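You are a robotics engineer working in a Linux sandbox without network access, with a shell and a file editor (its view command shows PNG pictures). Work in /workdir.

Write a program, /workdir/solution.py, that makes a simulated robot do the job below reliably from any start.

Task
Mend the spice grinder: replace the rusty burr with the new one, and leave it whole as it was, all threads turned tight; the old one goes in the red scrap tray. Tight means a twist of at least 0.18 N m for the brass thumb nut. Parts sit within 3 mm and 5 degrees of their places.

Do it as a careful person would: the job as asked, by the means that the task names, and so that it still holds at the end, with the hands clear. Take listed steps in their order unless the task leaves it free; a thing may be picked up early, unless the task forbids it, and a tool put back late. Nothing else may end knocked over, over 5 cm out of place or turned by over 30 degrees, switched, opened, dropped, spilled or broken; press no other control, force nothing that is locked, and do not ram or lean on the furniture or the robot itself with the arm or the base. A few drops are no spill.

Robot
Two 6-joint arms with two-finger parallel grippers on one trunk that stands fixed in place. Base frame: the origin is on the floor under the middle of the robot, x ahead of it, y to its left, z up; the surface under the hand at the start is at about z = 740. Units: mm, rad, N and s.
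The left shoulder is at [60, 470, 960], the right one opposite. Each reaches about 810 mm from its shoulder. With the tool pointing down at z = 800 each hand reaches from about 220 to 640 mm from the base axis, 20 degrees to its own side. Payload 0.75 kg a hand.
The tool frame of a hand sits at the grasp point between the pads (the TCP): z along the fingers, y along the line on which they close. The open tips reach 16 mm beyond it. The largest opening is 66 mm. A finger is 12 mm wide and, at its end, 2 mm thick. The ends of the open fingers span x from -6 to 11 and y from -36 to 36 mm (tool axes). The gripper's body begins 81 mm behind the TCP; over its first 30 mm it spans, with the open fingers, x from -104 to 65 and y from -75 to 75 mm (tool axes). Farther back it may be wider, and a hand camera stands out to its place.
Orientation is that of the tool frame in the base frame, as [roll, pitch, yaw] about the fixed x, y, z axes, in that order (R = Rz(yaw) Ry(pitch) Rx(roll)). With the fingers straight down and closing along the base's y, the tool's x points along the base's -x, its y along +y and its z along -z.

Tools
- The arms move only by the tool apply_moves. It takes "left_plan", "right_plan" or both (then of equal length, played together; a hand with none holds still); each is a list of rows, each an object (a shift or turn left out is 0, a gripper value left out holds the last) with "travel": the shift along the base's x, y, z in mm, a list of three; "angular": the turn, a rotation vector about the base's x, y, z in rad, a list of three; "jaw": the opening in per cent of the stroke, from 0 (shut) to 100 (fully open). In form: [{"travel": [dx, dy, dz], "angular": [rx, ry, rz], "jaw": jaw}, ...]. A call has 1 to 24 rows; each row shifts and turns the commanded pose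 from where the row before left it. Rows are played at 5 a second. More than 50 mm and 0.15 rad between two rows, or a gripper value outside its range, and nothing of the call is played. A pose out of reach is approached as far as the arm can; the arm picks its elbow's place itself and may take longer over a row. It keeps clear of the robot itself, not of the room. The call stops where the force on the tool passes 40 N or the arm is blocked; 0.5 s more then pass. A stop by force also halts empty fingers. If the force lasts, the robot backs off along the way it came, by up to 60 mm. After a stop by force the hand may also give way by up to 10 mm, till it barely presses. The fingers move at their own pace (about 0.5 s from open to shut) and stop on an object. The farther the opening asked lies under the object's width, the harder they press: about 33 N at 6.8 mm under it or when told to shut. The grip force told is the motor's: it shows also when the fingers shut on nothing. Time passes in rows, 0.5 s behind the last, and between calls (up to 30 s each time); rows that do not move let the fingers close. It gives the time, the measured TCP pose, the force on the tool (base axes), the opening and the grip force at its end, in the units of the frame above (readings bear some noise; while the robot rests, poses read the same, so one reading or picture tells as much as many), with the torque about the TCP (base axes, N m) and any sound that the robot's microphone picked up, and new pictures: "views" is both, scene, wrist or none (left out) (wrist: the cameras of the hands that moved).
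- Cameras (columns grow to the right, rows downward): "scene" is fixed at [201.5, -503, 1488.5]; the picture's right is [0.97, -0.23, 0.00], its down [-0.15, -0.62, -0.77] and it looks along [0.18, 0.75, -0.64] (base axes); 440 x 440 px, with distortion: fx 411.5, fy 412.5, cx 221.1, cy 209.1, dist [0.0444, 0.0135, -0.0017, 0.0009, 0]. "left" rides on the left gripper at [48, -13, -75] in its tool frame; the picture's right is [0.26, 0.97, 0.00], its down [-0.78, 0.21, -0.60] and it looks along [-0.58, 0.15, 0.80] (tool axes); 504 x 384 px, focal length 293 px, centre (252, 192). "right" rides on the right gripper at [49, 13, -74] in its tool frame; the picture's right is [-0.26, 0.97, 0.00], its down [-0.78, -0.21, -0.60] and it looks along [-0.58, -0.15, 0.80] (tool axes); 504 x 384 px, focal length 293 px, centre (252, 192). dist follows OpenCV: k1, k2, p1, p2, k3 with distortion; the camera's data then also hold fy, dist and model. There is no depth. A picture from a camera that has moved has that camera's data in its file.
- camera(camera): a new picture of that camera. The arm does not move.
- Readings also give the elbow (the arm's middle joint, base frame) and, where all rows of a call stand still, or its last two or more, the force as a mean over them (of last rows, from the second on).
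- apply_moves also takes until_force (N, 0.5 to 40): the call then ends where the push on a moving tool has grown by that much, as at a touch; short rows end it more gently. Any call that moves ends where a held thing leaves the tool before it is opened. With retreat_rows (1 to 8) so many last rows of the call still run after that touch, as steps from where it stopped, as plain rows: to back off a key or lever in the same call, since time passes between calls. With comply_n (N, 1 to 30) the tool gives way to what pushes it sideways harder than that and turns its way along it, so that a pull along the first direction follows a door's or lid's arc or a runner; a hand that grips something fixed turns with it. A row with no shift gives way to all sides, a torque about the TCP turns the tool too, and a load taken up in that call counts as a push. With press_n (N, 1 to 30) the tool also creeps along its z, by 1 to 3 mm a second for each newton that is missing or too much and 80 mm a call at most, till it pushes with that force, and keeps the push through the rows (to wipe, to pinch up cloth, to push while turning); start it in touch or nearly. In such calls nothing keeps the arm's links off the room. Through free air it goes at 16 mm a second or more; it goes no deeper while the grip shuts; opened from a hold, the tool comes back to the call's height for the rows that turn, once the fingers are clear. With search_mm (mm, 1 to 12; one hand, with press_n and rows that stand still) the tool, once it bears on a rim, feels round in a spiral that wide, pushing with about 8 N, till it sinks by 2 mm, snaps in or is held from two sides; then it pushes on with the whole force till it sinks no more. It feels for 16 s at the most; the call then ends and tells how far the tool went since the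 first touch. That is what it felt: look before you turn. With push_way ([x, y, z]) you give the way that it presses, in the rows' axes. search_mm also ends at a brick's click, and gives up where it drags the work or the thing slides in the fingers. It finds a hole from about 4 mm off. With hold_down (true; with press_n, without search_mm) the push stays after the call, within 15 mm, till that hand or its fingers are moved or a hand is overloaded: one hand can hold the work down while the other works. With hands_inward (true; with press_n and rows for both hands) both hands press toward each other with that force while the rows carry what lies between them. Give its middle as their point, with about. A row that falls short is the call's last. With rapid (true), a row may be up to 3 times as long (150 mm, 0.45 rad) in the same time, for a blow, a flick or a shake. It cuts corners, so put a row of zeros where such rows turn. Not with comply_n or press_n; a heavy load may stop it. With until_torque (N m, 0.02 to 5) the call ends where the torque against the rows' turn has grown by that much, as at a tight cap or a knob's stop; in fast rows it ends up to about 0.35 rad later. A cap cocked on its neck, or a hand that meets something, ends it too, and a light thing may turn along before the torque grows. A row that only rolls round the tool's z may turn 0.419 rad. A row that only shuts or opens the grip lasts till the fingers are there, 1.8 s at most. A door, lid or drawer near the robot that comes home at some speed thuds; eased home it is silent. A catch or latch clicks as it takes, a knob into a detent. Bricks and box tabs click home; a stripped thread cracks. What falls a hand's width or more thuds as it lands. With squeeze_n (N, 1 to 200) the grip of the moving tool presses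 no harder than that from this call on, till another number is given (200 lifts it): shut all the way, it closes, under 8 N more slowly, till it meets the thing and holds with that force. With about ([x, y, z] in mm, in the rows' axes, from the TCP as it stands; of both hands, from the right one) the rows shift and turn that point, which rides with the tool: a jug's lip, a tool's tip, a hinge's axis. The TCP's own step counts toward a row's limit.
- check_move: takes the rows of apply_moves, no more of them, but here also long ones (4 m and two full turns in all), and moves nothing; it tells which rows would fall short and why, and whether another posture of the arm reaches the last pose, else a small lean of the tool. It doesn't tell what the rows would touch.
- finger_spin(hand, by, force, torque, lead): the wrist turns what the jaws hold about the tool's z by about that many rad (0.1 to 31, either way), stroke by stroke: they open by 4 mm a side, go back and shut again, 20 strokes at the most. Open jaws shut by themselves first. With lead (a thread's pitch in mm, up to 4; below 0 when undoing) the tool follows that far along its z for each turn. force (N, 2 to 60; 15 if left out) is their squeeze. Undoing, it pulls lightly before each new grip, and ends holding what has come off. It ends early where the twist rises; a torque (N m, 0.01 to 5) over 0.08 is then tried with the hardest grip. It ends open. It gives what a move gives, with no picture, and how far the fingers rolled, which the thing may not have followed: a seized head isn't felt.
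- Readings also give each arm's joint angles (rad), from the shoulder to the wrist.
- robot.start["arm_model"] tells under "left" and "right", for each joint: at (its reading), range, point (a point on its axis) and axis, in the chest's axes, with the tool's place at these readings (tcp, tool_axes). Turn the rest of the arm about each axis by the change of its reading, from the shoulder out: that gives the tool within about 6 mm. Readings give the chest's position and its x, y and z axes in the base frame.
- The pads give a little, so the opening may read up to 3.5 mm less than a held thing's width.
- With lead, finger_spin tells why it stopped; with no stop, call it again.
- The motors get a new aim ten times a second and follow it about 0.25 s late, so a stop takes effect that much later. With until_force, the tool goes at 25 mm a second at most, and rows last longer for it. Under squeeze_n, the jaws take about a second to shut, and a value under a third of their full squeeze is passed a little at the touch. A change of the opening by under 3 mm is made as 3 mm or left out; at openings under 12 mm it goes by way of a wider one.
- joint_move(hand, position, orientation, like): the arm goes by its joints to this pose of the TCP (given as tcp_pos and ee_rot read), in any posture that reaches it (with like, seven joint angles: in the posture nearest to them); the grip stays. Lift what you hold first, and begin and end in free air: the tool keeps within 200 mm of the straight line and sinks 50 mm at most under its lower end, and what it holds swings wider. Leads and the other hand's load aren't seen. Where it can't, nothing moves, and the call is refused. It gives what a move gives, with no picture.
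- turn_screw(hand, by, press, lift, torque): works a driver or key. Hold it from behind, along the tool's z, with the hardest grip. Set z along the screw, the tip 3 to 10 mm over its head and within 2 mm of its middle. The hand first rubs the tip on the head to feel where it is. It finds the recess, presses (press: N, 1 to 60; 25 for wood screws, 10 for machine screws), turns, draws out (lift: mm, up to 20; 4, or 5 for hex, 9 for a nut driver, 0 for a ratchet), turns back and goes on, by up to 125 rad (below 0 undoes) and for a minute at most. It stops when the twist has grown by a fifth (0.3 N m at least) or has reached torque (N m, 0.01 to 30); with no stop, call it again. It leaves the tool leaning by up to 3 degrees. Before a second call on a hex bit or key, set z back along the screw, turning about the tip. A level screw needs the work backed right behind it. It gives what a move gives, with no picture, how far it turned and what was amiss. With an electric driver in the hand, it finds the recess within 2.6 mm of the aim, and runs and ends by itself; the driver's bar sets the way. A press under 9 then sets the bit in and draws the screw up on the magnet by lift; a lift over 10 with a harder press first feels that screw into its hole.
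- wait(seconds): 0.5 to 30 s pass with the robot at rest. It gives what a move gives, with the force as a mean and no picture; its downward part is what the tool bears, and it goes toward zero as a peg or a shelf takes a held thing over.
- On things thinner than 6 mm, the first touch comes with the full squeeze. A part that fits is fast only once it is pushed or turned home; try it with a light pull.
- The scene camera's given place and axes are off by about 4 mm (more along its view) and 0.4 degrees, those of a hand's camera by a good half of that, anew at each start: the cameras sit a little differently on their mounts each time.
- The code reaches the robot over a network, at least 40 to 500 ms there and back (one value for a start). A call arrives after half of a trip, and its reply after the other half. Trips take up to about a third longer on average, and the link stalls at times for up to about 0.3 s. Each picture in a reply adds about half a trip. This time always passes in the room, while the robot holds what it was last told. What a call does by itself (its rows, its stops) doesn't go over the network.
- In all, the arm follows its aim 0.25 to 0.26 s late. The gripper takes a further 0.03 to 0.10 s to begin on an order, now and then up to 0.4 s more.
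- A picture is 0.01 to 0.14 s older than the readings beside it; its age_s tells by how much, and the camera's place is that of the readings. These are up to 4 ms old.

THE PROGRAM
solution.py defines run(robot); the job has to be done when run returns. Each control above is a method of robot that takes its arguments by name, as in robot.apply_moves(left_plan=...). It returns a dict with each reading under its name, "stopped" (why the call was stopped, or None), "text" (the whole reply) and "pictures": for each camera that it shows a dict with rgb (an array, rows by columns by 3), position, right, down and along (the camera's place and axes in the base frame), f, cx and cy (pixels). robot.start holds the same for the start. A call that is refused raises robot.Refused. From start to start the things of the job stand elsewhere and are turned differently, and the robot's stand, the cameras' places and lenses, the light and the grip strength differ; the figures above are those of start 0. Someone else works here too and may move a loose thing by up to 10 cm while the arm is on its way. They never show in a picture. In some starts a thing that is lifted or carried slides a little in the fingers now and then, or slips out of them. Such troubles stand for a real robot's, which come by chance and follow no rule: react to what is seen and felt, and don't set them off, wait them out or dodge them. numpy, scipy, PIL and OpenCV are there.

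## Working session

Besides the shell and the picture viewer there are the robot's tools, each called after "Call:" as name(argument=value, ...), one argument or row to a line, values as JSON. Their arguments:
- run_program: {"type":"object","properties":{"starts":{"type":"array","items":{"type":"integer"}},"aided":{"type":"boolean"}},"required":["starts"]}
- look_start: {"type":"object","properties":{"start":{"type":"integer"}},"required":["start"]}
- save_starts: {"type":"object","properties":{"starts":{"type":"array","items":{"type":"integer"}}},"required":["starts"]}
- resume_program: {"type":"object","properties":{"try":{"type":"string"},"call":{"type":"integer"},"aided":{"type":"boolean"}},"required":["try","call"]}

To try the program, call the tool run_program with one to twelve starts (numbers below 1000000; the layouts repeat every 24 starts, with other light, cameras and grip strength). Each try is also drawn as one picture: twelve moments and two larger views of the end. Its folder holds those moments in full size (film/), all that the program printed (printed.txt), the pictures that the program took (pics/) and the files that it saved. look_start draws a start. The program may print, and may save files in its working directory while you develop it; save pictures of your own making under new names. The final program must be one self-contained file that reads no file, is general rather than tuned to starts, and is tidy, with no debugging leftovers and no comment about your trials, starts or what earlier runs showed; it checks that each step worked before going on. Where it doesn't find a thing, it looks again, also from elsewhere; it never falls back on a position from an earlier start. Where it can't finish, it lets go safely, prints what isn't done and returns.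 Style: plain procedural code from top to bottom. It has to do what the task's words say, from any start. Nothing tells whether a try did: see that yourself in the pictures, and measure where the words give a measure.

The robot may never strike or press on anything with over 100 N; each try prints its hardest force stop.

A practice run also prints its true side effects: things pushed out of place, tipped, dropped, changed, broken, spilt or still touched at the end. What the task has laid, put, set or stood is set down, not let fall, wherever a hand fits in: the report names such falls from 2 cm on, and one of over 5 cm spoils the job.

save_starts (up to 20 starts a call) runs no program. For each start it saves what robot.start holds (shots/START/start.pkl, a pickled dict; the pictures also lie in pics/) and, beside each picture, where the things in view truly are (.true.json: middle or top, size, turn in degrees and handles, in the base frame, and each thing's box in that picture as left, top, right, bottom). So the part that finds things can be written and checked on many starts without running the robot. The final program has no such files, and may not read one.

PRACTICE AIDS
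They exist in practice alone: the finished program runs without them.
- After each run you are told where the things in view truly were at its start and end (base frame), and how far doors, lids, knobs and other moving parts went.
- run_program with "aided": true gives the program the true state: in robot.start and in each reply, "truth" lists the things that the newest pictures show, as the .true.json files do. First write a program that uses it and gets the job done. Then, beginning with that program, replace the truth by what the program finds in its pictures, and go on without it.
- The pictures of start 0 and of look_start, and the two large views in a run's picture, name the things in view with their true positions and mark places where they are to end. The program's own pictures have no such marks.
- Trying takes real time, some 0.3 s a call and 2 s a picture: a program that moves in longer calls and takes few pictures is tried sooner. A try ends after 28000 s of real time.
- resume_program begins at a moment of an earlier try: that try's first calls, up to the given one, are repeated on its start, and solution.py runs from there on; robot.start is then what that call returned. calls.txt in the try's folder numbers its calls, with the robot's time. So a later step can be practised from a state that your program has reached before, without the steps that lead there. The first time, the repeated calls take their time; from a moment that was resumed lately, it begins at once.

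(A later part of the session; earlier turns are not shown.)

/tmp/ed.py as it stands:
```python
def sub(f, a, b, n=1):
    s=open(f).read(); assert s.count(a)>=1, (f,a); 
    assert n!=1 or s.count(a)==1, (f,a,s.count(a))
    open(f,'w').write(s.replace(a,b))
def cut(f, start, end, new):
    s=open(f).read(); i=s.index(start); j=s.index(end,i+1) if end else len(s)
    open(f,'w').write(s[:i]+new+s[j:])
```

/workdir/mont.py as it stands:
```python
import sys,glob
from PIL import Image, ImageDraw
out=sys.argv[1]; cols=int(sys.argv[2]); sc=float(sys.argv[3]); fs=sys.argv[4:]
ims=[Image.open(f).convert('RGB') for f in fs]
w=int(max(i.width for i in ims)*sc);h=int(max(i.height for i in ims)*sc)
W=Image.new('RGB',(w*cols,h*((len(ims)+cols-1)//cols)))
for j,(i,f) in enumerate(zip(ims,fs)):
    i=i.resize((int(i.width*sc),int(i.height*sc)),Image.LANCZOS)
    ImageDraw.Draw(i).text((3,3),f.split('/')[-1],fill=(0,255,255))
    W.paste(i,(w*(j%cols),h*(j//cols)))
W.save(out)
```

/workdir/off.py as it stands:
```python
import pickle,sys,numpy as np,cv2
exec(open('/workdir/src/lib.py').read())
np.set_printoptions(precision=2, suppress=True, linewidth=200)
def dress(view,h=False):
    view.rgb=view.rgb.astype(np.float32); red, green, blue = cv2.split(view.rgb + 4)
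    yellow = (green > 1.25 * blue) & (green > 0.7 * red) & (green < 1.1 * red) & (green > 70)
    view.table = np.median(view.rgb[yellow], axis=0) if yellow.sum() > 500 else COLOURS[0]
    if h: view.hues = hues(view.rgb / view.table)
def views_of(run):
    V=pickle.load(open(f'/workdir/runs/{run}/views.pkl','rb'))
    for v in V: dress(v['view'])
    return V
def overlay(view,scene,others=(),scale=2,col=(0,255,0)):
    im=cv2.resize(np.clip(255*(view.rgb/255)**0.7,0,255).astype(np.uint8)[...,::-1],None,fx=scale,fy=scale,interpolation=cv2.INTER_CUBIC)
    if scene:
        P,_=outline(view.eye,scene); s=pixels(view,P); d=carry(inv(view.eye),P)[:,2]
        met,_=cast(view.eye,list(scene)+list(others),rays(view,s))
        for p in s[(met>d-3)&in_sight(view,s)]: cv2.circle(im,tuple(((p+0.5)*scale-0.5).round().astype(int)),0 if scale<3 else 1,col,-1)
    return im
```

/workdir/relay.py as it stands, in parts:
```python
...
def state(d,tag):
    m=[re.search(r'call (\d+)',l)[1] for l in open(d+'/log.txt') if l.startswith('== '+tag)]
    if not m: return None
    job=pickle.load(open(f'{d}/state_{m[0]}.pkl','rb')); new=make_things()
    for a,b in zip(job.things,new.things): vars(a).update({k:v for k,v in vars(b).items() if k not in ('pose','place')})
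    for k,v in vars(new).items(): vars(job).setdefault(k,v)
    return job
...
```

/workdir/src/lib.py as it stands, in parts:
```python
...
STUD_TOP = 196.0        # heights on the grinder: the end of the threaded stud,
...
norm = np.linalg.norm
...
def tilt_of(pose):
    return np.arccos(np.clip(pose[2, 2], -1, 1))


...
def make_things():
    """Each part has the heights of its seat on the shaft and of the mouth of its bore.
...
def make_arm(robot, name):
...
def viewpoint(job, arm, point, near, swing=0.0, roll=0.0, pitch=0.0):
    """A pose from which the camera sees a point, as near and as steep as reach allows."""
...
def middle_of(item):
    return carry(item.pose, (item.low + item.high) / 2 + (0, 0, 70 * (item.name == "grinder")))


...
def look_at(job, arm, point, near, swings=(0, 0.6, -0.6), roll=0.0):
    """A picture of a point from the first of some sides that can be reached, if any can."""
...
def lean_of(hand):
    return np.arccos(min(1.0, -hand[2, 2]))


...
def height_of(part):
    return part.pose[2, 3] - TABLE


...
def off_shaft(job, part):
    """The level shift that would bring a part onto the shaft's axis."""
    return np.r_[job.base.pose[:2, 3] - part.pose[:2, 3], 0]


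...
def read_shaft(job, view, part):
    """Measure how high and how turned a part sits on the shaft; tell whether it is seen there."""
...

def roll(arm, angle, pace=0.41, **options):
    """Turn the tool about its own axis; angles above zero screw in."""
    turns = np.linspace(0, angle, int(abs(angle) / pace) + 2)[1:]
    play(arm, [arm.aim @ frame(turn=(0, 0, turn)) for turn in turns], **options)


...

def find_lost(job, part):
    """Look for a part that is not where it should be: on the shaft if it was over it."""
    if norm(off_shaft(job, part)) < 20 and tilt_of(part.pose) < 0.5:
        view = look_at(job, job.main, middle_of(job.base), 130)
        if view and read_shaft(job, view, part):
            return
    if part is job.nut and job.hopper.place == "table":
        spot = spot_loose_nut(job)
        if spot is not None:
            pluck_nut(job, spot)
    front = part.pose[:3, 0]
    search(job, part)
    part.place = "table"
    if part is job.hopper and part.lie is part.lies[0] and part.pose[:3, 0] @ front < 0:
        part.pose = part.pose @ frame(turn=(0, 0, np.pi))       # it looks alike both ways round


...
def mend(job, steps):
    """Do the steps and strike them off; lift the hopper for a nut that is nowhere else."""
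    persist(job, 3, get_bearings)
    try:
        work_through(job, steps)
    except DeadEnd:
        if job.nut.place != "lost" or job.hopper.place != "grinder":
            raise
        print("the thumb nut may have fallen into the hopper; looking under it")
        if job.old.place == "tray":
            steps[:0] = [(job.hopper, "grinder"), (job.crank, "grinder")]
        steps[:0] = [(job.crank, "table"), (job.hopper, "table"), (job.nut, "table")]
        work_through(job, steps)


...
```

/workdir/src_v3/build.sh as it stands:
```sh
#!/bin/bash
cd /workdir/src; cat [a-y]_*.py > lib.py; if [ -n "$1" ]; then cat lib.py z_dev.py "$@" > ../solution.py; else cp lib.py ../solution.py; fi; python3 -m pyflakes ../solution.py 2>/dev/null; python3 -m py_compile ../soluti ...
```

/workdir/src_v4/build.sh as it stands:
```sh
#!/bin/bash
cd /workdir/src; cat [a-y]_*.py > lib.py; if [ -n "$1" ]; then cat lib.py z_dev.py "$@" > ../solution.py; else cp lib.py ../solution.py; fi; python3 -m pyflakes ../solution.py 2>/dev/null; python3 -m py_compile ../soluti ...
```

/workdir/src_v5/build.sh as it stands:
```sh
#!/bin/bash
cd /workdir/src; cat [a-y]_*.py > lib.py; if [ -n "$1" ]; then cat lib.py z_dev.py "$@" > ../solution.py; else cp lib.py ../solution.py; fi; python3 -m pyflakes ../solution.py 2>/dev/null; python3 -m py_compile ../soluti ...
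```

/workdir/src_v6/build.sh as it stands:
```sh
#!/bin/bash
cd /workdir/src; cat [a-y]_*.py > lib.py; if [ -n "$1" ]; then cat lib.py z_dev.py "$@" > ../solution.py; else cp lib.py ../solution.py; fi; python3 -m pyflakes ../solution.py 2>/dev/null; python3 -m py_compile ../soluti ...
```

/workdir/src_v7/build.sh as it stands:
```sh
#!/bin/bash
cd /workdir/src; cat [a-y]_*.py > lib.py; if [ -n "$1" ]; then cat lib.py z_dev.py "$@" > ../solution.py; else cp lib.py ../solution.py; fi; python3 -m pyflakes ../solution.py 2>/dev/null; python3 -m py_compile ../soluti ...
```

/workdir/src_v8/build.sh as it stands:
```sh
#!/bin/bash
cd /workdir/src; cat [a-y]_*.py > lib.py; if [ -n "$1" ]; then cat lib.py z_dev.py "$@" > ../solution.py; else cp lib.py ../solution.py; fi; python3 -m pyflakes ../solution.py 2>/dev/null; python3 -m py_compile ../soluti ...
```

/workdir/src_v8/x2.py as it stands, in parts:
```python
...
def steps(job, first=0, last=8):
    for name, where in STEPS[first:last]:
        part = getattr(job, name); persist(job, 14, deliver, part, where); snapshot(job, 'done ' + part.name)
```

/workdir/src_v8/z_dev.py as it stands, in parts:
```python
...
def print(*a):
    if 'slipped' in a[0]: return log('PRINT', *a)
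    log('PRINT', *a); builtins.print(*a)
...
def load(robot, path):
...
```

View /tmp/m.png

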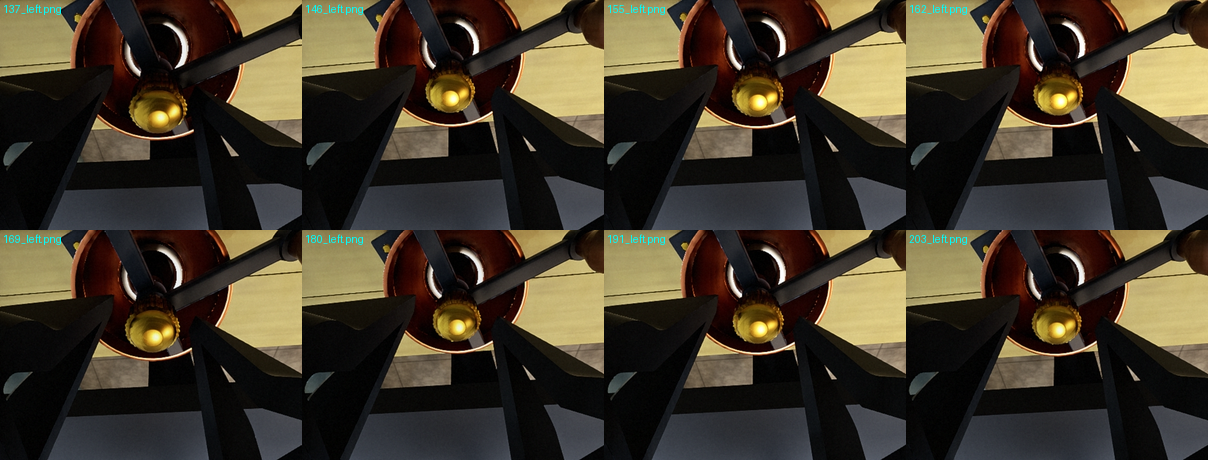

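View /tmp/m1.png

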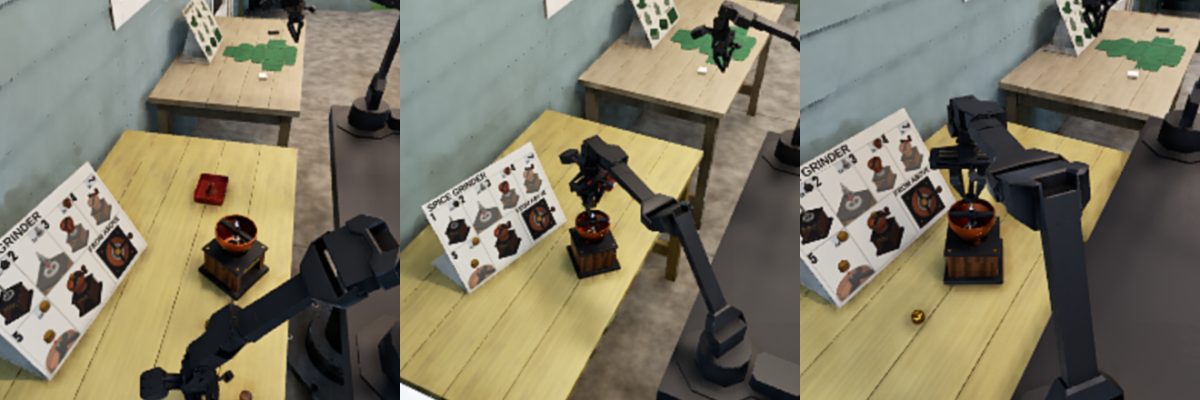

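```bash
cd /workdir; P=runs/053_start145/pics; python3 mont.py /tmp/m.png 3 0.7 $P/{203,217,227,230,235,238}_left.png; awk '$1>=184 && $1<=198' runs/053_start145/calls.txt | tr '\n' ';'; python3 mont.py /tmp/m1.png 2 0.7 $(ls runs/053_start150/pics/*_right.png | tail -4 | head -4 | tr '\n' ' ') >/dev/null; ls runs/053_start150/pics/*_right.png runs/053_start151/pics/*_right.png | xargs -n1 basename | tr '\n' ' '
```

```text
184 357.0 s apply_moves;185 357.1 s camera;186 358.7 s apply_moves;187 360.0 s apply_moves;188 361.8 s apply_moves;189 364.0 s apply_moves;190 365.2 s apply_moves;191 366.7 s apply_moves;192 369.2 s apply_moves;193 370.1 s apply_moves;194 370.2 s camera;195 374.7 s apply_moves;196 375.5 s apply_moves;197 375.7 s camera;198 381.4 s apply_moves;000_right.png 018_right.png 021_right.png 025_right.png 037_right.png 041_right.png 045_right.png 080_right.png 083_right.png 265_right.png 271_right.png 276_right.png 283_right.png 293_right.png 298_right.png 304_right.png 000_right.png 018_right.png 021_right.png 025_right.png 036_right.png 040_right.png 044_right.png 048_right.png 051_right.png 088_right.png 285_right.png 289_right.png 300_right.png 306_right.png 
```

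View /tmp/m.png

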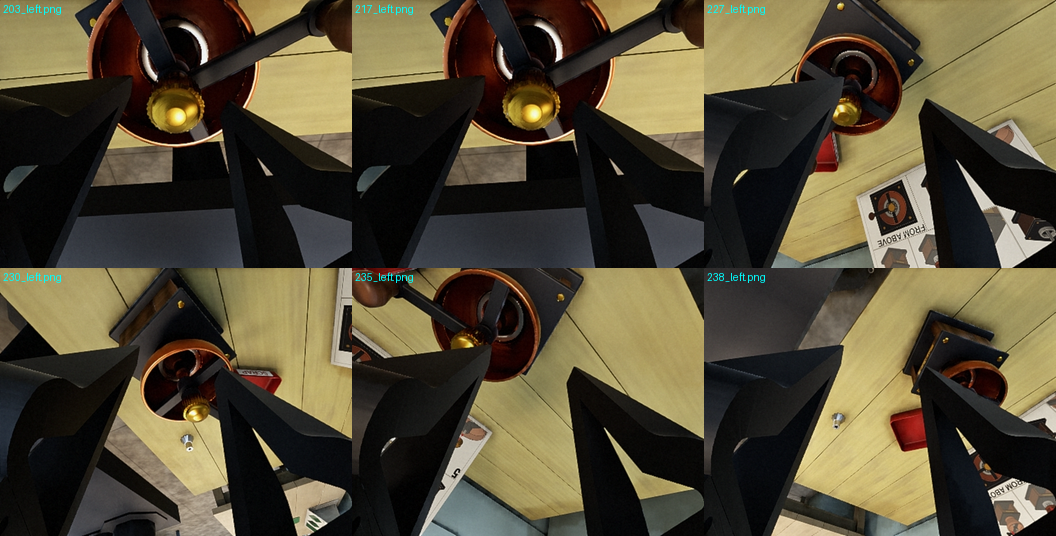

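```bash
cd /workdir; python3 mont.py /tmp/m1.png 2 0.6 runs/053_start150/pics/304_right.png runs/053_start151/pics/306_right.png; cat > /tmp/vp.py <<'EOF'
import sys,json
exec(open('/workdir/relay.py').read().split("dirs={}")[0])
dirs={}
for d in sorted(glob.glob('runs/02[567]_*')+glob.glob('runs/031_*')+glob.glob('runs/046_*')):
    if state(d,'bearings'): dirs[int(d.split('start')[1])%24]=d
for L,d in sorted(dirs.items()):
    job=state(d,'bearings'); job.nut.place='lost'; s=f'{L:2d} '
    for sw in (0,0.6,-0.6):
        p=viewpoint(job,job.main,middle_of(job.base),130,sw,0)
        s+=' None' if p is None else f' {p[:3,3].round()} lean {lean_of(p):.1f}'
        if p is not None: break
    print(s, end=' |\n' if L%2 else ' |')
for n in (217,227,230,235,238): d=json.load(open(f'runs/053_start145/pics/{n}_left.json')); print(n,d['position'],d['along'])
EOF
python3 /tmp/vp.py
```

```text
 0  [329. 126. 983.] lean 0.2 | 1  [393.  76. 983.] lean 0.2 |
 2  [458. 173. 990.] lean 0.0 | 3  [408. 268. 983.] lean 0.2 |
 4  [406. 107. 990.] lean 0.0 | 5  [451. 273. 983.] lean 0.2 |
 6  [490. 239. 983.] lean 0.2 | 7  [410. 164. 990.] lean 0.0 |
 8  [410. 185. 990.] lean 0.0 | 9  [486. 317. 983.] lean 0.2 |
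10  [380. 222. 983.] lean 0.2 |12  [429. 158. 990.] lean 0.0 |13  [376. 171. 990.] lean 0.0 |
15  [386. 190. 983.] lean 0.2 |
16  [471. 189. 983.] lean 0.2 |17  [442. 295. 983.] lean 0.2 |
18  [401. 128. 983.] lean 0.2 |19  [468. 312. 971.] lean 0.4 |
20  [370. 106. 983.] lean 0.2 |21  [391. 246. 955.] lean 0.6 |
22  [400. 134. 983.] lean 0.2 |23  [452. 269. 983.] lean 0.2 |
217 [475.6, 40.0, 1033.4] [-0.6012, 0.0169, -0.7989]
227 [364.8, 116.7, 1098.8] [0.4993, -0.3289, -0.8016]
230 [439.2, 195.6, 1082.2] [-0.1319, -0.6985, -0.7034]
235 [318.7, 44.5, 1092.8] [0.5057, 0.3443, -0.7911]
238 [209.9, 104.9, 1160.1] [0.3583, -0.4912, -0.794]
```

View /tmp/m1.png

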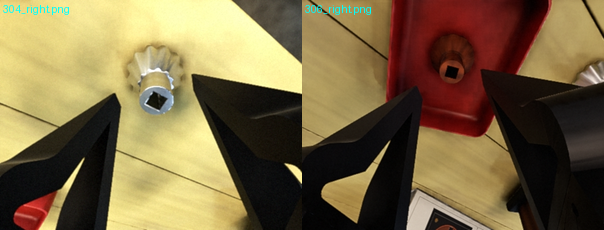

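```bash
cd /workdir; python3 mont.py /tmp/m1.png 2 0.5 runs/053_start150/pics/{283,293}_right.png; cat > solution.py <<'EOF'
def run(robot):
    for l in robot.start['text'].split('\n'):
        if not l.startswith(('right', 'chest', 'truth')): print(l[:300])
EOF
```

```text
(no output)
```

Call:
resume_program(
  try="053_start145",
  call=189,
  aided=true,
)

```text
start 145: the program ran to its end; ended at 364 s after 0 calls; force stops 0; side effects: none; picture: runs/054_start145/film.png
truly, at the start (base frame, mm): spice grinder base middle [425.0, 40.0, 838.0], turned -70.0 degrees; new burr middle [347.0, -268.0, 758.0], turned -156.0 degrees; copper hopper middle [425.0, 40.0, 876.0], turned -70.0 degrees; grinder crank middle [440.0, -1.0, 933.0], turned -70.0 degrees; brass thumb nut middle [425.0, 40.0, 934.0], turned -70.0 degrees; rusty burr middle [425.0, 40.0, 858.0], turned -70.0 degrees; scrap top [527.0, -164.0, 744.0], turned 147.0 degrees; red scrap tray middle [527.0, -164.0, 755.0], turned 147.0 degrees
truly, at the end (base frame, mm): spice grinder base middle [425.0, 40.0, 838.0], turned -70.0 degrees; new burr middle [347.0, -268.0, 758.0], turned -156.0 degrees; copper hopper middle [425.0, 41.0, 876.0], turned -70.0 degrees; grinder crank middle [441.0, -3.0, 930.0], turned -70.0 degrees; brass thumb nut middle [425.0, 40.0, 940.0], turned -121.0 degrees; rusty burr middle [425.0, 40.0, 858.0], turned -70.0 degrees; red scrap tray middle [527.0, -164.0, 755.0], turned 147.0 degrees; leaflet middle [813.0, 15.0, 873.0], turned -86.0 degrees
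t: 364.0
left_tcp_pos: [439.0, 56.0, 949.8]
left_ee_rot: [-3.12, 0.003, 1.698]
left_wrist_force: [-2.1, 2.6, -1.2]
left_moment: [-0.01, -0.02, 0.0]
left_width: 0.0
left_grip_force: 25.6
left_joint angles: [0.824, 0.855, 0.0, 0.59, 0.017, 1.707, -0.62]
left_elbow: [241.2, 275.1, 1112.0]
left joints allow a turn about the tool's z of: [2.443, -3.665]
stopped in row 6 (left hand): the held thing left the tool; the commanded pose is now the measured one
```

```bash
cd /workdir; cp /tmp/solution_053.py solution.py; cmp solution.py src/lib.py && echo restored
```

```text
restored
```

View /tmp/m1.png

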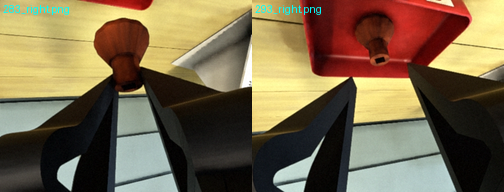

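```bash
cd /workdir; cp -r src src_v9; cat > /tmp/e5.py <<'EOF'
exec(open('/tmp/ed.py').read())
cut('src/i_job.py', 'def find_lost', '    if part is job.nut and job.hopper.place == "table":', '''def find_lost(job, part):
    """Look for a part that is not where it should be: on the shaft if it was on it or over it."""
    threaded = part.seat - 10 < height_of(part) < STUD_TOP - part.bore
    if norm(off_shaft(job, part)) < (60 if threaded else 20) and tilt_of(part.pose) < 0.5:
        if seen_on_shaft(job, part):
            return
''')
sub('src/i_job.py', '''        print("the thumb nut may have fallen into the hopper; looking under it")
        if job.old.place == "tray":
            steps[:0] = [(job.hopper, "grinder"), (job.crank, "grinder")]
        steps[:0] = [(job.crank, "table"), (job.hopper, "table"), (job.nut, "table")]
''', '''        if not seen_on_shaft(job, job.nut):
            print("the thumb nut may have fallen into the hopper; looking under it")
            if job.old.place == "tray":
                steps[:0] = [(job.hopper, "grinder"), (job.crank, "grinder")]
            steps[:0] = [(job.crank, "table"), (job.hopper, "table"), (job.nut, "table")]
''')
sub('src/h_shaft.py', '''def roll(arm''', '''def seen_on_shaft(job, part):
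    view = look_at(job, job.main, middle_of(job.base), 130)
    return view is not None and read_shaft(job, view, part)


def roll(arm''')
EOF
python3 /tmp/e5.py; sed -n 1,24p src/i_job.py; cd src; cat > x7.py <<'EOF'
def run(robot):
    job = make_things()
    job.robot, job.arms = robot, [make_arm(robot, name) for name in ("left", "right")]
    mend(job, [(job.nut, 'table')])
EOF
./build.sh x7.py x2.py xrun.py; awk 'length>100' lib.py
```

```text
# ---------------------------------------------------------------- the job

def find_lost(job, part):
    """Look for a part that is not where it should be: on the shaft if it was on it or over it."""
    threaded = part.seat - 10 < height_of(part) < STUD_TOP - part.bore
    if norm(off_shaft(job, part)) < (60 if threaded else 20) and tilt_of(part.pose) < 0.5:
        if seen_on_shaft(job, part):
            return
    if part is job.nut and job.hopper.place == "table":
        spot = spot_loose_nut(job)
        if spot is not None:
            pluck_nut(job, spot)
    front = part.pose[:3, 0]
    search(job, part)
    part.place = "table"
    if part is job.hopper and part.lie is part.lies[0] and part.pose[:3, 0] @ front < 0:
        part.pose = part.pose @ frame(turn=(0, 0, np.pi))       # it looks alike both ways round


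def take(job, part, where):
    """Grip a part and lift it clear."""
    arm = reach_for(job, part, where)
    mounted = part.place == "grinder"
    if mounted and part is job.nut:
```

Call:
run_program(
  starts=[145,121],
  aided=true,
)

```text
start 145: the program ran to its end; ended at 317 s after 155 calls; force stops 0; side effects: none; picture: runs/055_start145/film.png
truly, at the start (base frame, mm): spice grinder base middle [425.0, 40.0, 838.0], turned -70.0 degrees; new burr middle [347.0, -268.0, 758.0], turned -156.0 degrees; copper hopper middle [425.0, 40.0, 876.0], turned -70.0 degrees; grinder crank middle [440.0, -1.0, 933.0], turned -70.0 degrees; brass thumb nut middle [425.0, 40.0, 934.0], turned -70.0 degrees; rusty burr middle [425.0, 40.0, 858.0], turned -70.0 degrees; scrap top [527.0, -164.0, 744.0], turned 147.0 degrees; red scrap tray middle [527.0, -164.0, 755.0], turned 147.0 degrees
truly, at the end (base frame, mm): spice grinder base middle [425.0, 40.0, 838.0], turned -70.0 degrees; new burr middle [347.0, -268.0, 758.0], turned -156.0 degrees; copper hopper middle [425.0, 40.0, 876.0], turned -70.0 degrees; grinder crank middle [441.0, -3.0, 930.0], turned -69.0 degrees; brass thumb nut middle [418.0, 252.0, 750.0], turned 52.0 degrees; rusty burr middle [425.0, 40.0, 858.0], turned -70.0 degrees; red scrap tray middle [527.0, -164.0, 755.0], turned 147.0 degrees

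start 121: the program ran to its end; ended at 323 s after 150 calls; force stops 0; side effects: none; picture: runs/055_start121/film.png
truly, at the start (base frame, mm): spice grinder base middle [425.0, 40.0, 838.0], turned -70.0 degrees; new burr middle [347.0, -268.0, 758.0], turned -156.0 degrees; copper hopper middle [425.0, 40.0, 876.0], turned -70.0 degrees; grinder crank middle [440.0, -1.0, 933.0], turned -70.0 degrees; brass thumb nut middle [425.0, 40.0, 934.0], turned -70.0 degrees; rusty burr middle [425.0, 40.0, 858.0], turned -70.0 degrees; scrap top [527.0, -164.0, 744.0], turned 147.0 degrees; red scrap tray middle [527.0, -164.0, 755.0], turned 147.0 degrees
truly, at the end (base frame, mm): spice grinder base middle [425.0, 40.0, 838.0], turned -70.0 degrees; new burr middle [347.0, -268.0, 758.0], turned -156.0 degrees; copper hopper middle [425.0, 40.0, 876.0], turned -70.0 degrees; grinder crank middle [441.0, -3.0, 930.0], turned -69.0 degrees; brass thumb nut middle [401.0, 222.0, 750.0], turned 56.0 degrees; rusty burr middle [425.0, 40.0, 858.0], turned -70.0 degrees; scrap top [527.0, -164.0, 744.0], turned 147.0 degrees; red scrap tray middle [527.0, -164.0, 755.0], turned 147.0 degrees
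```

```bash
cd /workdir/src; ./build.sh; cd ..; for s in 145 121; do d=$(ls -d runs/*_start$s | tail -1); echo $d; grep -E "unscrew|close_on|PRINT|STOP|draw_off" $d/log.txt | grep -v "regrip_nut/unscrew" | sed -E 's/\[ +/[/g; s/ +\]/]/g; s/ +/ /g; s/ sl \[[^]]*\]//; s/ q5 [-0-9.]+//' | cut -c1-125 | tail -22; done
```

```text
runs/055_start145
 91 203.7 l set_jaw/close_on [425. 39.3 946.6] w 25.4 F [1.6 -2. 0.] M [6 7 5] 
 92 207.0 l roll/unscrew [423.9 38.8 947.2] w 25.3 F [3.2 -2.4 1.2] M [9 14 -4] rel [0.7 -0. 184.6] [0.6 -0. -62.8]
 102 220.5 l set_jaw/close_on [424.6 39.8 939.6] w 27.0 F [3.5 -3.6 0.4] M [-8 16 -5] 
 103 223.8 l roll/unscrew [424. 39.3 940.6] w 27.0 F [1.7 -0.3 -0.4] M [-9 9 -3] rel [0.7 -0.4 185.8] [-0.8 0. -62.6]
 110 233.9 l set_jaw/close_on [423.5 39.8 944.4] w 25.6 F [-0.5 0. 0.6] M [-15 1 2] 
 111 237.3 l roll/unscrew [424. 40.4 945.5] w 25.3 F [0.8 -0.6 -0.9] M [-12 -4 -6] rel [1. -0.4 186.7] [-0.7 -0. -62.6]
 116 244.6 l set_jaw/close_on [424.3 39.8 947.1] w 26.9 F [2.6 -3. 4.7] M [12 5 5] 
 117 247.8 l roll/unscrew [424. 39.6 948.3] w 26.9 F [1.5 -1. 1.3] M [6 16 -8] rel [0.9 -0.4 187.7] [-0.1 0.1 -62.9]
 124 257.7 l set_jaw/close_on [425.4 39.7 947.1] w 25.6 F [-1. 2.3 0.] M [-6 -7 -1] 
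 125 260.9 l roll/unscrew [424.3 38.4 947.3] w 25.3 F [2. -1.8 6.3] M [1 10 3] rel [1.2 -0.5 187.5] [-0.3 0.4 -63.1]
 132 270.9 l set_jaw/close_on [423.3 40. 947.6] w 26.9 F [1.8 -1.2 1.6] M [0 12 0] 
 133 274.1 l roll/unscrew [424.1 40.3 948.8] w 26.9 F [2.4 -2.9 1.4] M [1 20 -6] rel [1.4 -1.1 189.3] [-1. 0.4 -62.8]
 141 285.3 l set_jaw/close_on [424.6 39.9 946.5] w 25.9 F [0.2 1. -0.2] M [-4 -1 3] 
 142 288.6 l roll/unscrew [424.3 38.3 947.3] w 25.3 F [3.3 -2.1 0.2] M [4 28 -8] rel [2.1 -0.9 189.8] [-0.4 0.6 -63.2]
 147 295.9 l set_jaw/close_on [424. 39.7 949.1] w 26.9 F [2.3 -1.8 2.1] M [23 3 5] 
 148 299.4 l roll/unscrew [423.6 37.8 950.3] w 25.4 F [1.4 0.1 -0.5] M [2 2 -5] rel [3. -1.9 191.] [-0.3 0.3 -62.9]
 149 300.8 l unscrew/take [424.5 38.3 958.] w 25.4 F [-2.5 3. -1.4] M [-2 1 -1] rel [3.1 -0.7 198.7] [0.1 -0. -62.4]
 150 302.3 l draw_off/take [424.5 42.1 968.3] w 25.4 F [1.6 -1.9 -0.3] M [-2 -3 1] rel [-0.5 0.8 209.] [0.7 0.1 -62.2]
 151 303.4 l draw_off/take [422.7 40.8 972.9] w 25.4 F [2.6 -1. -1.1] M [-7 -4 7] rel [0.3 -1.5 213.6] [0.3 -0.6 -62.5]
 STOP 153 stopped in row 19 (left hand): the force on the tool changed by as much as was asked; the commanded pose now lies o
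runs/055_start121
 86 203.9 l set_jaw/close_on [424. 39.3 941.1] w 25.6 F [2. -1.2 1.] M [11 2 -3] 
 87 207.3 l roll/unscrew [423.6 39.1 941.8] w 25.4 F [0.1 -0.5 3.6] M [-8 11 -3] rel [0.8 -0.7 184.7] [-0.5 0.2 -63.]
 95 218.7 l set_jaw/close_on [425.1 39. 945.9] w 27.2 F [2.5 -2.9 0.7] M [11 0 4] 
 96 222.0 l roll/unscrew [423.8 38. 947.] w 27.2 F [1. -1.7 0.] M [-11 12 -5] rel [0.9 -0.5 185.9] [-0.1 -0.3 -63.1]
 101 229.7 l set_jaw/close_on [423.6 39.8 947.8] w 25.6 F [-1.5 0.1 0.] M [-6 2 -1] 
 102 233.1 l roll/unscrew [423.9 39.1 948.6] w 25.4 F [-1.3 0.5 0.6] M [0 -9 -6] rel [1.8 -0.4 186.4] [-0.3 -0.1 -63.2]
 107 241.5 l set_jaw/close_on [424.2 39.2 948.5] w 26.6 F [3.5 -4.2 3.2] M [21 -2 1] 
 108 244.8 l roll/unscrew [423.5 37.8 949.3] w 25.9 F [3.9 -4.1 4.1] M [4 4 -5] rel [2.2 -1. 187.3] [-0.1 -0.3 -63.3]
 117 257.7 l set_jaw/close_on [424.4 39.3 945.3] w 26.8 F [-3.1 4. -0.2] M [-9 -10 -4] 
 118 261.1 l roll/unscrew [424.1 38.9 945.7] w 26.8 F [-0.4 1.4 6.] M [12 15 -6] rel [1.6 -0.2 187.7] [-1.3 -0.2 -62.7]
 125 272.1 l set_jaw/close_on [426.3 38.2 949.6] w 25.2 F [2.3 -1.7 5.1] M [8 2 2] 
 126 275.4 l roll/unscrew [424. 36.6 950.] w 25.2 F [-1. 0.5 1.] M [-6 25 -2] rel [2. -2.1 188.5] [-0.5 0.2 -63.2]
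 134 287.0 l set_jaw/close_on [423.8 39.5 949.8] w 27.0 F [-2.1 1.9 -5.2] M [-19 -8 -2] 
 135 290.4 l roll/unscrew [423.8 39.1 950.6] w 27.0 F [2.7 -3.7 -0.1] M [2 9 -8] rel [0.6 -0.5 189.8] [0.2 -0.2 -63.3]
 141 300.1 l set_jaw/close_on [423. 39.8 950.1] w 25.6 F [-2.9 2.3 -0.9] M [2 -9 1] 
 142 303.4 l roll/unscrew [424.2 40.3 952.2] w 25.4 F [1.1 0. 0.7] M [2 5 -2] rel [0.9 -0. 191.9] [-0. -0.1 -63.]
 143 304.9 l unscrew/take [423.1 41.4 962.] w 25.4 F [-3.6 3.7 -1.6] M [-5 -1 -4] rel [-0.5 -0.6 201.7] [0. -0.1 -62.6]
 144 306.5 l draw_off/take [423. 40.9 971.3] w 25.4 F [3. -4.8 -0.4] M [-1 5 1] rel [0.3 -0.8 211.] [0.3 -1.3 -62.4]
 145 307.9 l draw_off/take [422.6 41.9 975.1] w 25.4 F [1.4 -2.1 -1.8] M [-1 0 -1] rel [-0.6 -0.7 214.8] [0.5 -1.7 -62.8]
 STOP 148 stopped in row 19 (left hand): the force on the tool changed by as much as was asked; the commanded pose now lies o
```

```bash
cd /workdir; awk '$1>=140 && $1<=185 {printf "%s:%.1f%s ", $1, $2-p, ($4=="camera"?"C":""); } {p=$2}' runs/053_start145/calls.txt; cat > solution.py <<'EOF'
def run(robot):
    for l in robot.start['text'].split('\n'):
        if l.startswith(('left_tcp', 'left_wrist', 'left_mom', 'left_width', 'left_grip', 'stopped')): print(l[:200])
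    for k in range(3):
        r = robot.apply_moves(left_plan=[{"travel": [0, 0, 2]}] * 2)
        print(r['left_tcp_pos'], r['left_wrist_force'], r['left_width'], r['stopped'])
EOF
```

```text
140:0.9 141:0.1C 142:1.8 143:1.2 144:3.3 145:1.4 146:1.3 147:1.0 148:1.3 149:3.2 150:0.9 151:0.1C 152:1.6 153:1.3 154:3.4 155:1.4 156:1.1 157:1.1 158:1.0 159:3.4 160:0.8 161:0.2C 162:1.8 163:1.2 164:1.3 165:3.2 166:1.7 167:1.3 168:1.0 169:1.3 170:3.3 171:0.9 172:0.2C 173:1.5 174:1.3 175:1.3 176:1.4 177:1.3 178:1.2 179:3.3 180:1.4 181:1.3 182:1.5 183:3.4 184:0.9 185:0.1C 
```

Call:
resume_program(
  try="053_start145",
  call=146,
  aided=true,
)

```text
start 145: the program ran to its end; ended at 301 s after 3 calls; force stops 0; side effects: sg nut is still touched; picture: runs/056_start145/film.png
truly, at the start (base frame, mm): spice grinder base middle [425.0, 40.0, 838.0], turned -70.0 degrees; new burr middle [347.0, -268.0, 758.0], turned -156.0 degrees; copper hopper middle [425.0, 40.0, 876.0], turned -70.0 degrees; grinder crank middle [440.0, -1.0, 933.0], turned -70.0 degrees; brass thumb nut middle [425.0, 40.0, 934.0], turned -70.0 degrees; rusty burr middle [425.0, 40.0, 858.0], turned -70.0 degrees; scrap top [527.0, -164.0, 744.0], turned 147.0 degrees; red scrap tray middle [527.0, -164.0, 755.0], turned 147.0 degrees
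truly, at the end (base frame, mm): spice grinder base middle [425.0, 40.0, 838.0], turned -70.0 degrees; new burr middle [347.0, -268.0, 758.0], turned -156.0 degrees; copper hopper middle [425.0, 40.0, 876.0], turned -70.0 degrees; grinder crank middle [441.0, -4.0, 930.0], turned -70.0 degrees; brass thumb nut middle [426.0, 42.0, 951.0], turned 138.0 degrees; rusty burr middle [425.0, 40.0, 858.0], turned -70.0 degrees; red scrap tray middle [527.0, -164.0, 755.0], turned 147.0 degrees; leaflet middle [813.0, 15.0, 873.0], turned -86.0 degrees
left_tcp_pos: [425.4, 39.5, 953.0]
left_wrist_force: [2.7, -4.7, 4.9]
left_moment: [0.01, 0.1, 0.02]
left_width: 25.4
left_grip_force: 33.2
[424.8, 39.7, 953.5] [-0.4, -2.0, -0.5] 25.4 None
[425.6, 41.7, 962.2] [-3.0, 3.3, -1.7] 25.4 None
[425.9, 42.0, 963.8] [-0.2, 1.2, -0.5] 25.4 None
```

```bash
cd /workdir/src; ./build.sh; cd ..; cmp solution.py src/lib.py && echo restored
```

```text
restored
```

```bash
cd /workdir; ls; ls src; cmp solution.py src/lib.py && echo same; cat src/h_shaft.py
```

```text
__pycache__
crop.py
dev
extract.py
extract2.py
extract3.py
final.py
inhand.py
ins.py
lg.sh
mont.py
nutpic.py
off.py
ov.py
ov0.py
park.py
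pics
relay.py
resid.py
runs
scale.py
shots
solution.py
src
src_v1
src_v2
src_v3
src_v4
src_v5
src_v6
src_v7
src_v8
src_v9
start0
tbl.py
a_geo.py
b_parts.py
build.sh
c_arm.py
d_see.py
e_plan.py
f_find.py
g_hand.py
h_shaft.py
i_job.py
lib.py
x1.py
x2.py
x3.py
x4.py
x5.py
x6.py
x7.py
x8.py
x9.py
xdrop.py
xfull.py
xrun.py
z_dev.py
same
# ---------------------------------------------------------------- work on the shaft

def height_of(part):
    return part.pose[2, 3] - TABLE


def on_shaft(job, height, yaw):
    """An upright pose on the shaft's axis."""
    return upright(carry(job.base.pose, (0, 0, height)), yaw)


def draw_off(job, arm):
    """Lift the held part straight up and off the shaft."""
    part = arm.held
    yaw = yaw_of(part.pose)
    for height in (STUD_TOP - part.bore + 4, STUD_TOP + 20):
        for _ in range(6):
            if height_of(part) > height - 4:
                break
            move(arm, on_shaft(job, height, yaw) @ inv(arm.grip), step=5, until_force=14)
        else:
            lower(arm, on_shaft(job, part.seat, yaw))
            let_go(arm, "lost")
            raise Trouble(f"the {part.name} sticks on the shaft")


def off_shaft(job, part):
    """The level shift that would bring a part onto the shaft's axis."""
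    return np.r_[job.base.pose[:2, 3] - part.pose[:2, 3], 0]


def feel_round(job, arm, radius):
    """Lead the part round the shaft's axis in a widening spiral while it bears lightly."""
    rows, middle = np.arange(22), frame(off_shaft(job, arm.held)) @ arm.aim
    radii = radius * np.minimum(1, 0.3 + rows / 22)
    shifts = ring(radii, min(0, arm.force[2] - 4) * 1.5, rows * np.pi / 4)
    play(arm, [frame(shift) @ middle for shift in shifts] + [middle] * 2)


def slide_on(job, arm, turn):
    """Thread the held part onto the shaft and push it home; tell whether it went."""
    part = arm.held
    travel(job, arm, on_shaft(job, STUD_TOP + 30, yaw_of(job.base.pose) + turn) @ inv(arm.grip))
    entry = STUD_TOP - part.bore + 8
    for height in (STUD_TOP + 15, entry):
        view = steady_look(arm)
        if not locate(job, view, job.base) and height > entry:
            search(job, job.base)
            return False
        if part is job.new:         # the round neck may have rolled between the pads
            motion, _ = fit(view, scene_of([part]), [], raised(part.pose, part.high[2]),
                            (2, 2, 1, 0.01, 0.01, 0.15), (4, 3, 2, 2))
            arm.grip = arm.grip @ upright((0, 0, 0), 0.4 * yaw_of(motion))
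        yaw = yaw_of(job.base.pose) + turn
        settle(arm, on_shaft(job, height, yaw) @ inv(arm.grip), 0.8, 7)
    home = on_shaft(job, NUT_FREE if part is job.nut else part.seat, yaw)
    sagged = 3.5 if part is job.nut else 8      # the part may hang lower in the fingers than it did
    for radius, leeway in ((0, 2.5), (5, 2.5), (7, 2.5), (9, 2.5), (11, sagged)):
        if radius:
            feel_round(job, arm, radius)
        if lower(arm, home) < leeway:
            if norm(off_shaft(job, part)) < 6:
                return True
            break
    draw_off(job, arm)
    return False


def read_shaft(job, view, part):
    """Measure how high and how turned a part sits on the shaft; tell whether it is seen there."""
    turn = yaw_of(part.pose) - yaw_of(job.base.pose)
    part.place, part.lie = "grinder", part.lies[0]
    part.pose = on_shaft(job, part.seat, yaw_of(part.pose))
    locate(job, view, job.base)
    tries = []
    for height in {part.seat, part.seat + 6, part.seat + 11, max(part.seat, SHOULDER - part.bore)}:
        pose = on_shaft(job, height, yaw_of(job.base.pose) + turn)
        motion, share = fit(view, [(part.solids, pose)], rest_of(job, [part]), pose,
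                            (0.5, 0.5, 2, 0.01, 0.1 if part is job.crank else 0.01, 0.1))
        pose = motion @ pose
        tries.append((share - np.clip(0.01 * (pose[2, 3] - TABLE - part.seat - 1), 0, 0.07), pose))
    share, pose = max(tries, key=lambda one: one[0])
    part.pose = on_shaft(job, pose[2, 3] - TABLE, yaw_of(pose))
    if share < 0.3:
        part.place = "lost"
    return share >= 0.3


def seen_on_shaft(job, part):
    view = look_at(job, job.main, middle_of(job.base), 130)
    return view is not None and read_shaft(job, view, part)


def roll(arm, angle, pace=0.41, **options):
    """Turn the tool about its own axis; angles above zero screw in."""
    turns = np.linspace(0, angle, int(abs(angle) / pace) + 2)[1:]
    play(arm, [arm.aim @ frame(turn=(0, 0, turn)) for turn in turns], **options)


def regrip_nut(job, arm, wrist, height):
    """Open, swing the wrist to an angle, centre the fingers on the nut and close again."""
    def grasp():
        place = carry(job.nut.pose, job.nut.lie.handle)
        return pointing_down(place, yaw_of(tool(arm)) + np.pi) @ frame(-np.array(job.nut.lie.pad))

    if arm.held:
        let_go(arm, "grinder")
    job.nut.pose = raised(job.base.pose, height)
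    for _ in range(3):
        if tool(arm)[2, 3] < grasp()[2, 3] - 2:     # the fingertips have to pass over the crank
            move(arm, raised(grasp(), 2), step=4)
    roll(arm, arm.angles[5] - wrist)
    locate(job, steady_look(arm), job.base)
    settle(arm, grasp(), 1.3)
    close_on(arm, job.nut)


def unscrew(job, arm):
    """Turn the nut till it can be lifted."""
    height = job.nut.pose[2, 3] - job.base.pose[2, 3]
    for stroke in range(15):
        regrip_nut(job, arm, -SWING / 2, height)
        if stroke or height < NUT_FREE - 0.3:
            roll(arm, -SWING)
            height = min(height + PITCH * SWING / (2 * np.pi), NUT_FREE)
        if height > NUT_FREE - 0.3:
            before = tool(arm)
            move(arm, raised(before, 7), step=2)
            if tool(arm)[2, 3] > before[2, 3] + 3.5:
                return
            move(arm, raised(before, -2), step=2)
    let_go(arm, "grinder")
    raise Trouble("the thumb nut does not come off")


def feels_tight(arm):
    """Turn on in small steps; tell whether the twist has reached its mark twice running."""
    twists = [0]
    for _ in range(6):
        roll(arm, 0.05)
        twists.append(arm.moment[2])
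        if min(twists[-2:]) > TWIST:
            return True
    return False


def tighten(job, arm):
    """Run the nut down its thread till it is tight."""
    height, tight = NUT_FREE, False
    for _ in range(16):
        regrip_nut(job, arm, SWING / 2, height)
        roll(arm, SWING, 0.41 if height > job.nut.seat + 2 else 0.17, until_torque=0.2)
        height = max(height - PITCH * (SWING / 2 - arm.angles[5]) / (2 * np.pi), job.nut.seat)
        tight = (arm.stopped or arm.moment[2] > 0.2) and feels_tight(arm)
        if tight:
            break
    let_go(arm, "grinder")
    if not tight or height > job.nut.seat + 2.5:
        raise Trouble("the thumb nut does not run down tight")


def check_seat(job, arm, part, height, turn):
    """Lift the hand and see that a part sits at this height and turn."""
    move(arm, raised(tool(arm), 45), step=12)
    seen = read_shaft(job, steady_look(arm), part)
    move(arm, raised(tool(arm), max(0, TABLE + STUD_TOP + 40 - tool(arm)[2, 3])), step=15)
    seat = on_shaft(job, height, yaw_of(job.base.pose) + turn)
    error = gap(seat, part.pose)
    askew = part.folds <= 2 and abs(error[5]) > 0.065
    if not seen or askew or error[2] > part.proud:
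        raise Trouble(f"the {part.name} does not sit right")
    part.pose = seat


def mount(job, arm):
    """Put the held part in its seat, if it is held fit for that, and see that it sits right."""
    part = arm.held
    cost, seat = best_place(job, arm, part, arm.grip, "grinder")
    if cost > 6:
        return
    turn = yaw_of(seat) - yaw_of(job.base.pose)
    if not slide_on(job, arm, turn):
        return
    let_go(arm, "grinder")
    if part is job.nut:
        check_seat(job, arm, part, NUT_FREE, turn)
        tighten(job, reach_for(job, part, "table"))
    check_seat(job, arm, part, part.seat, turn)
```

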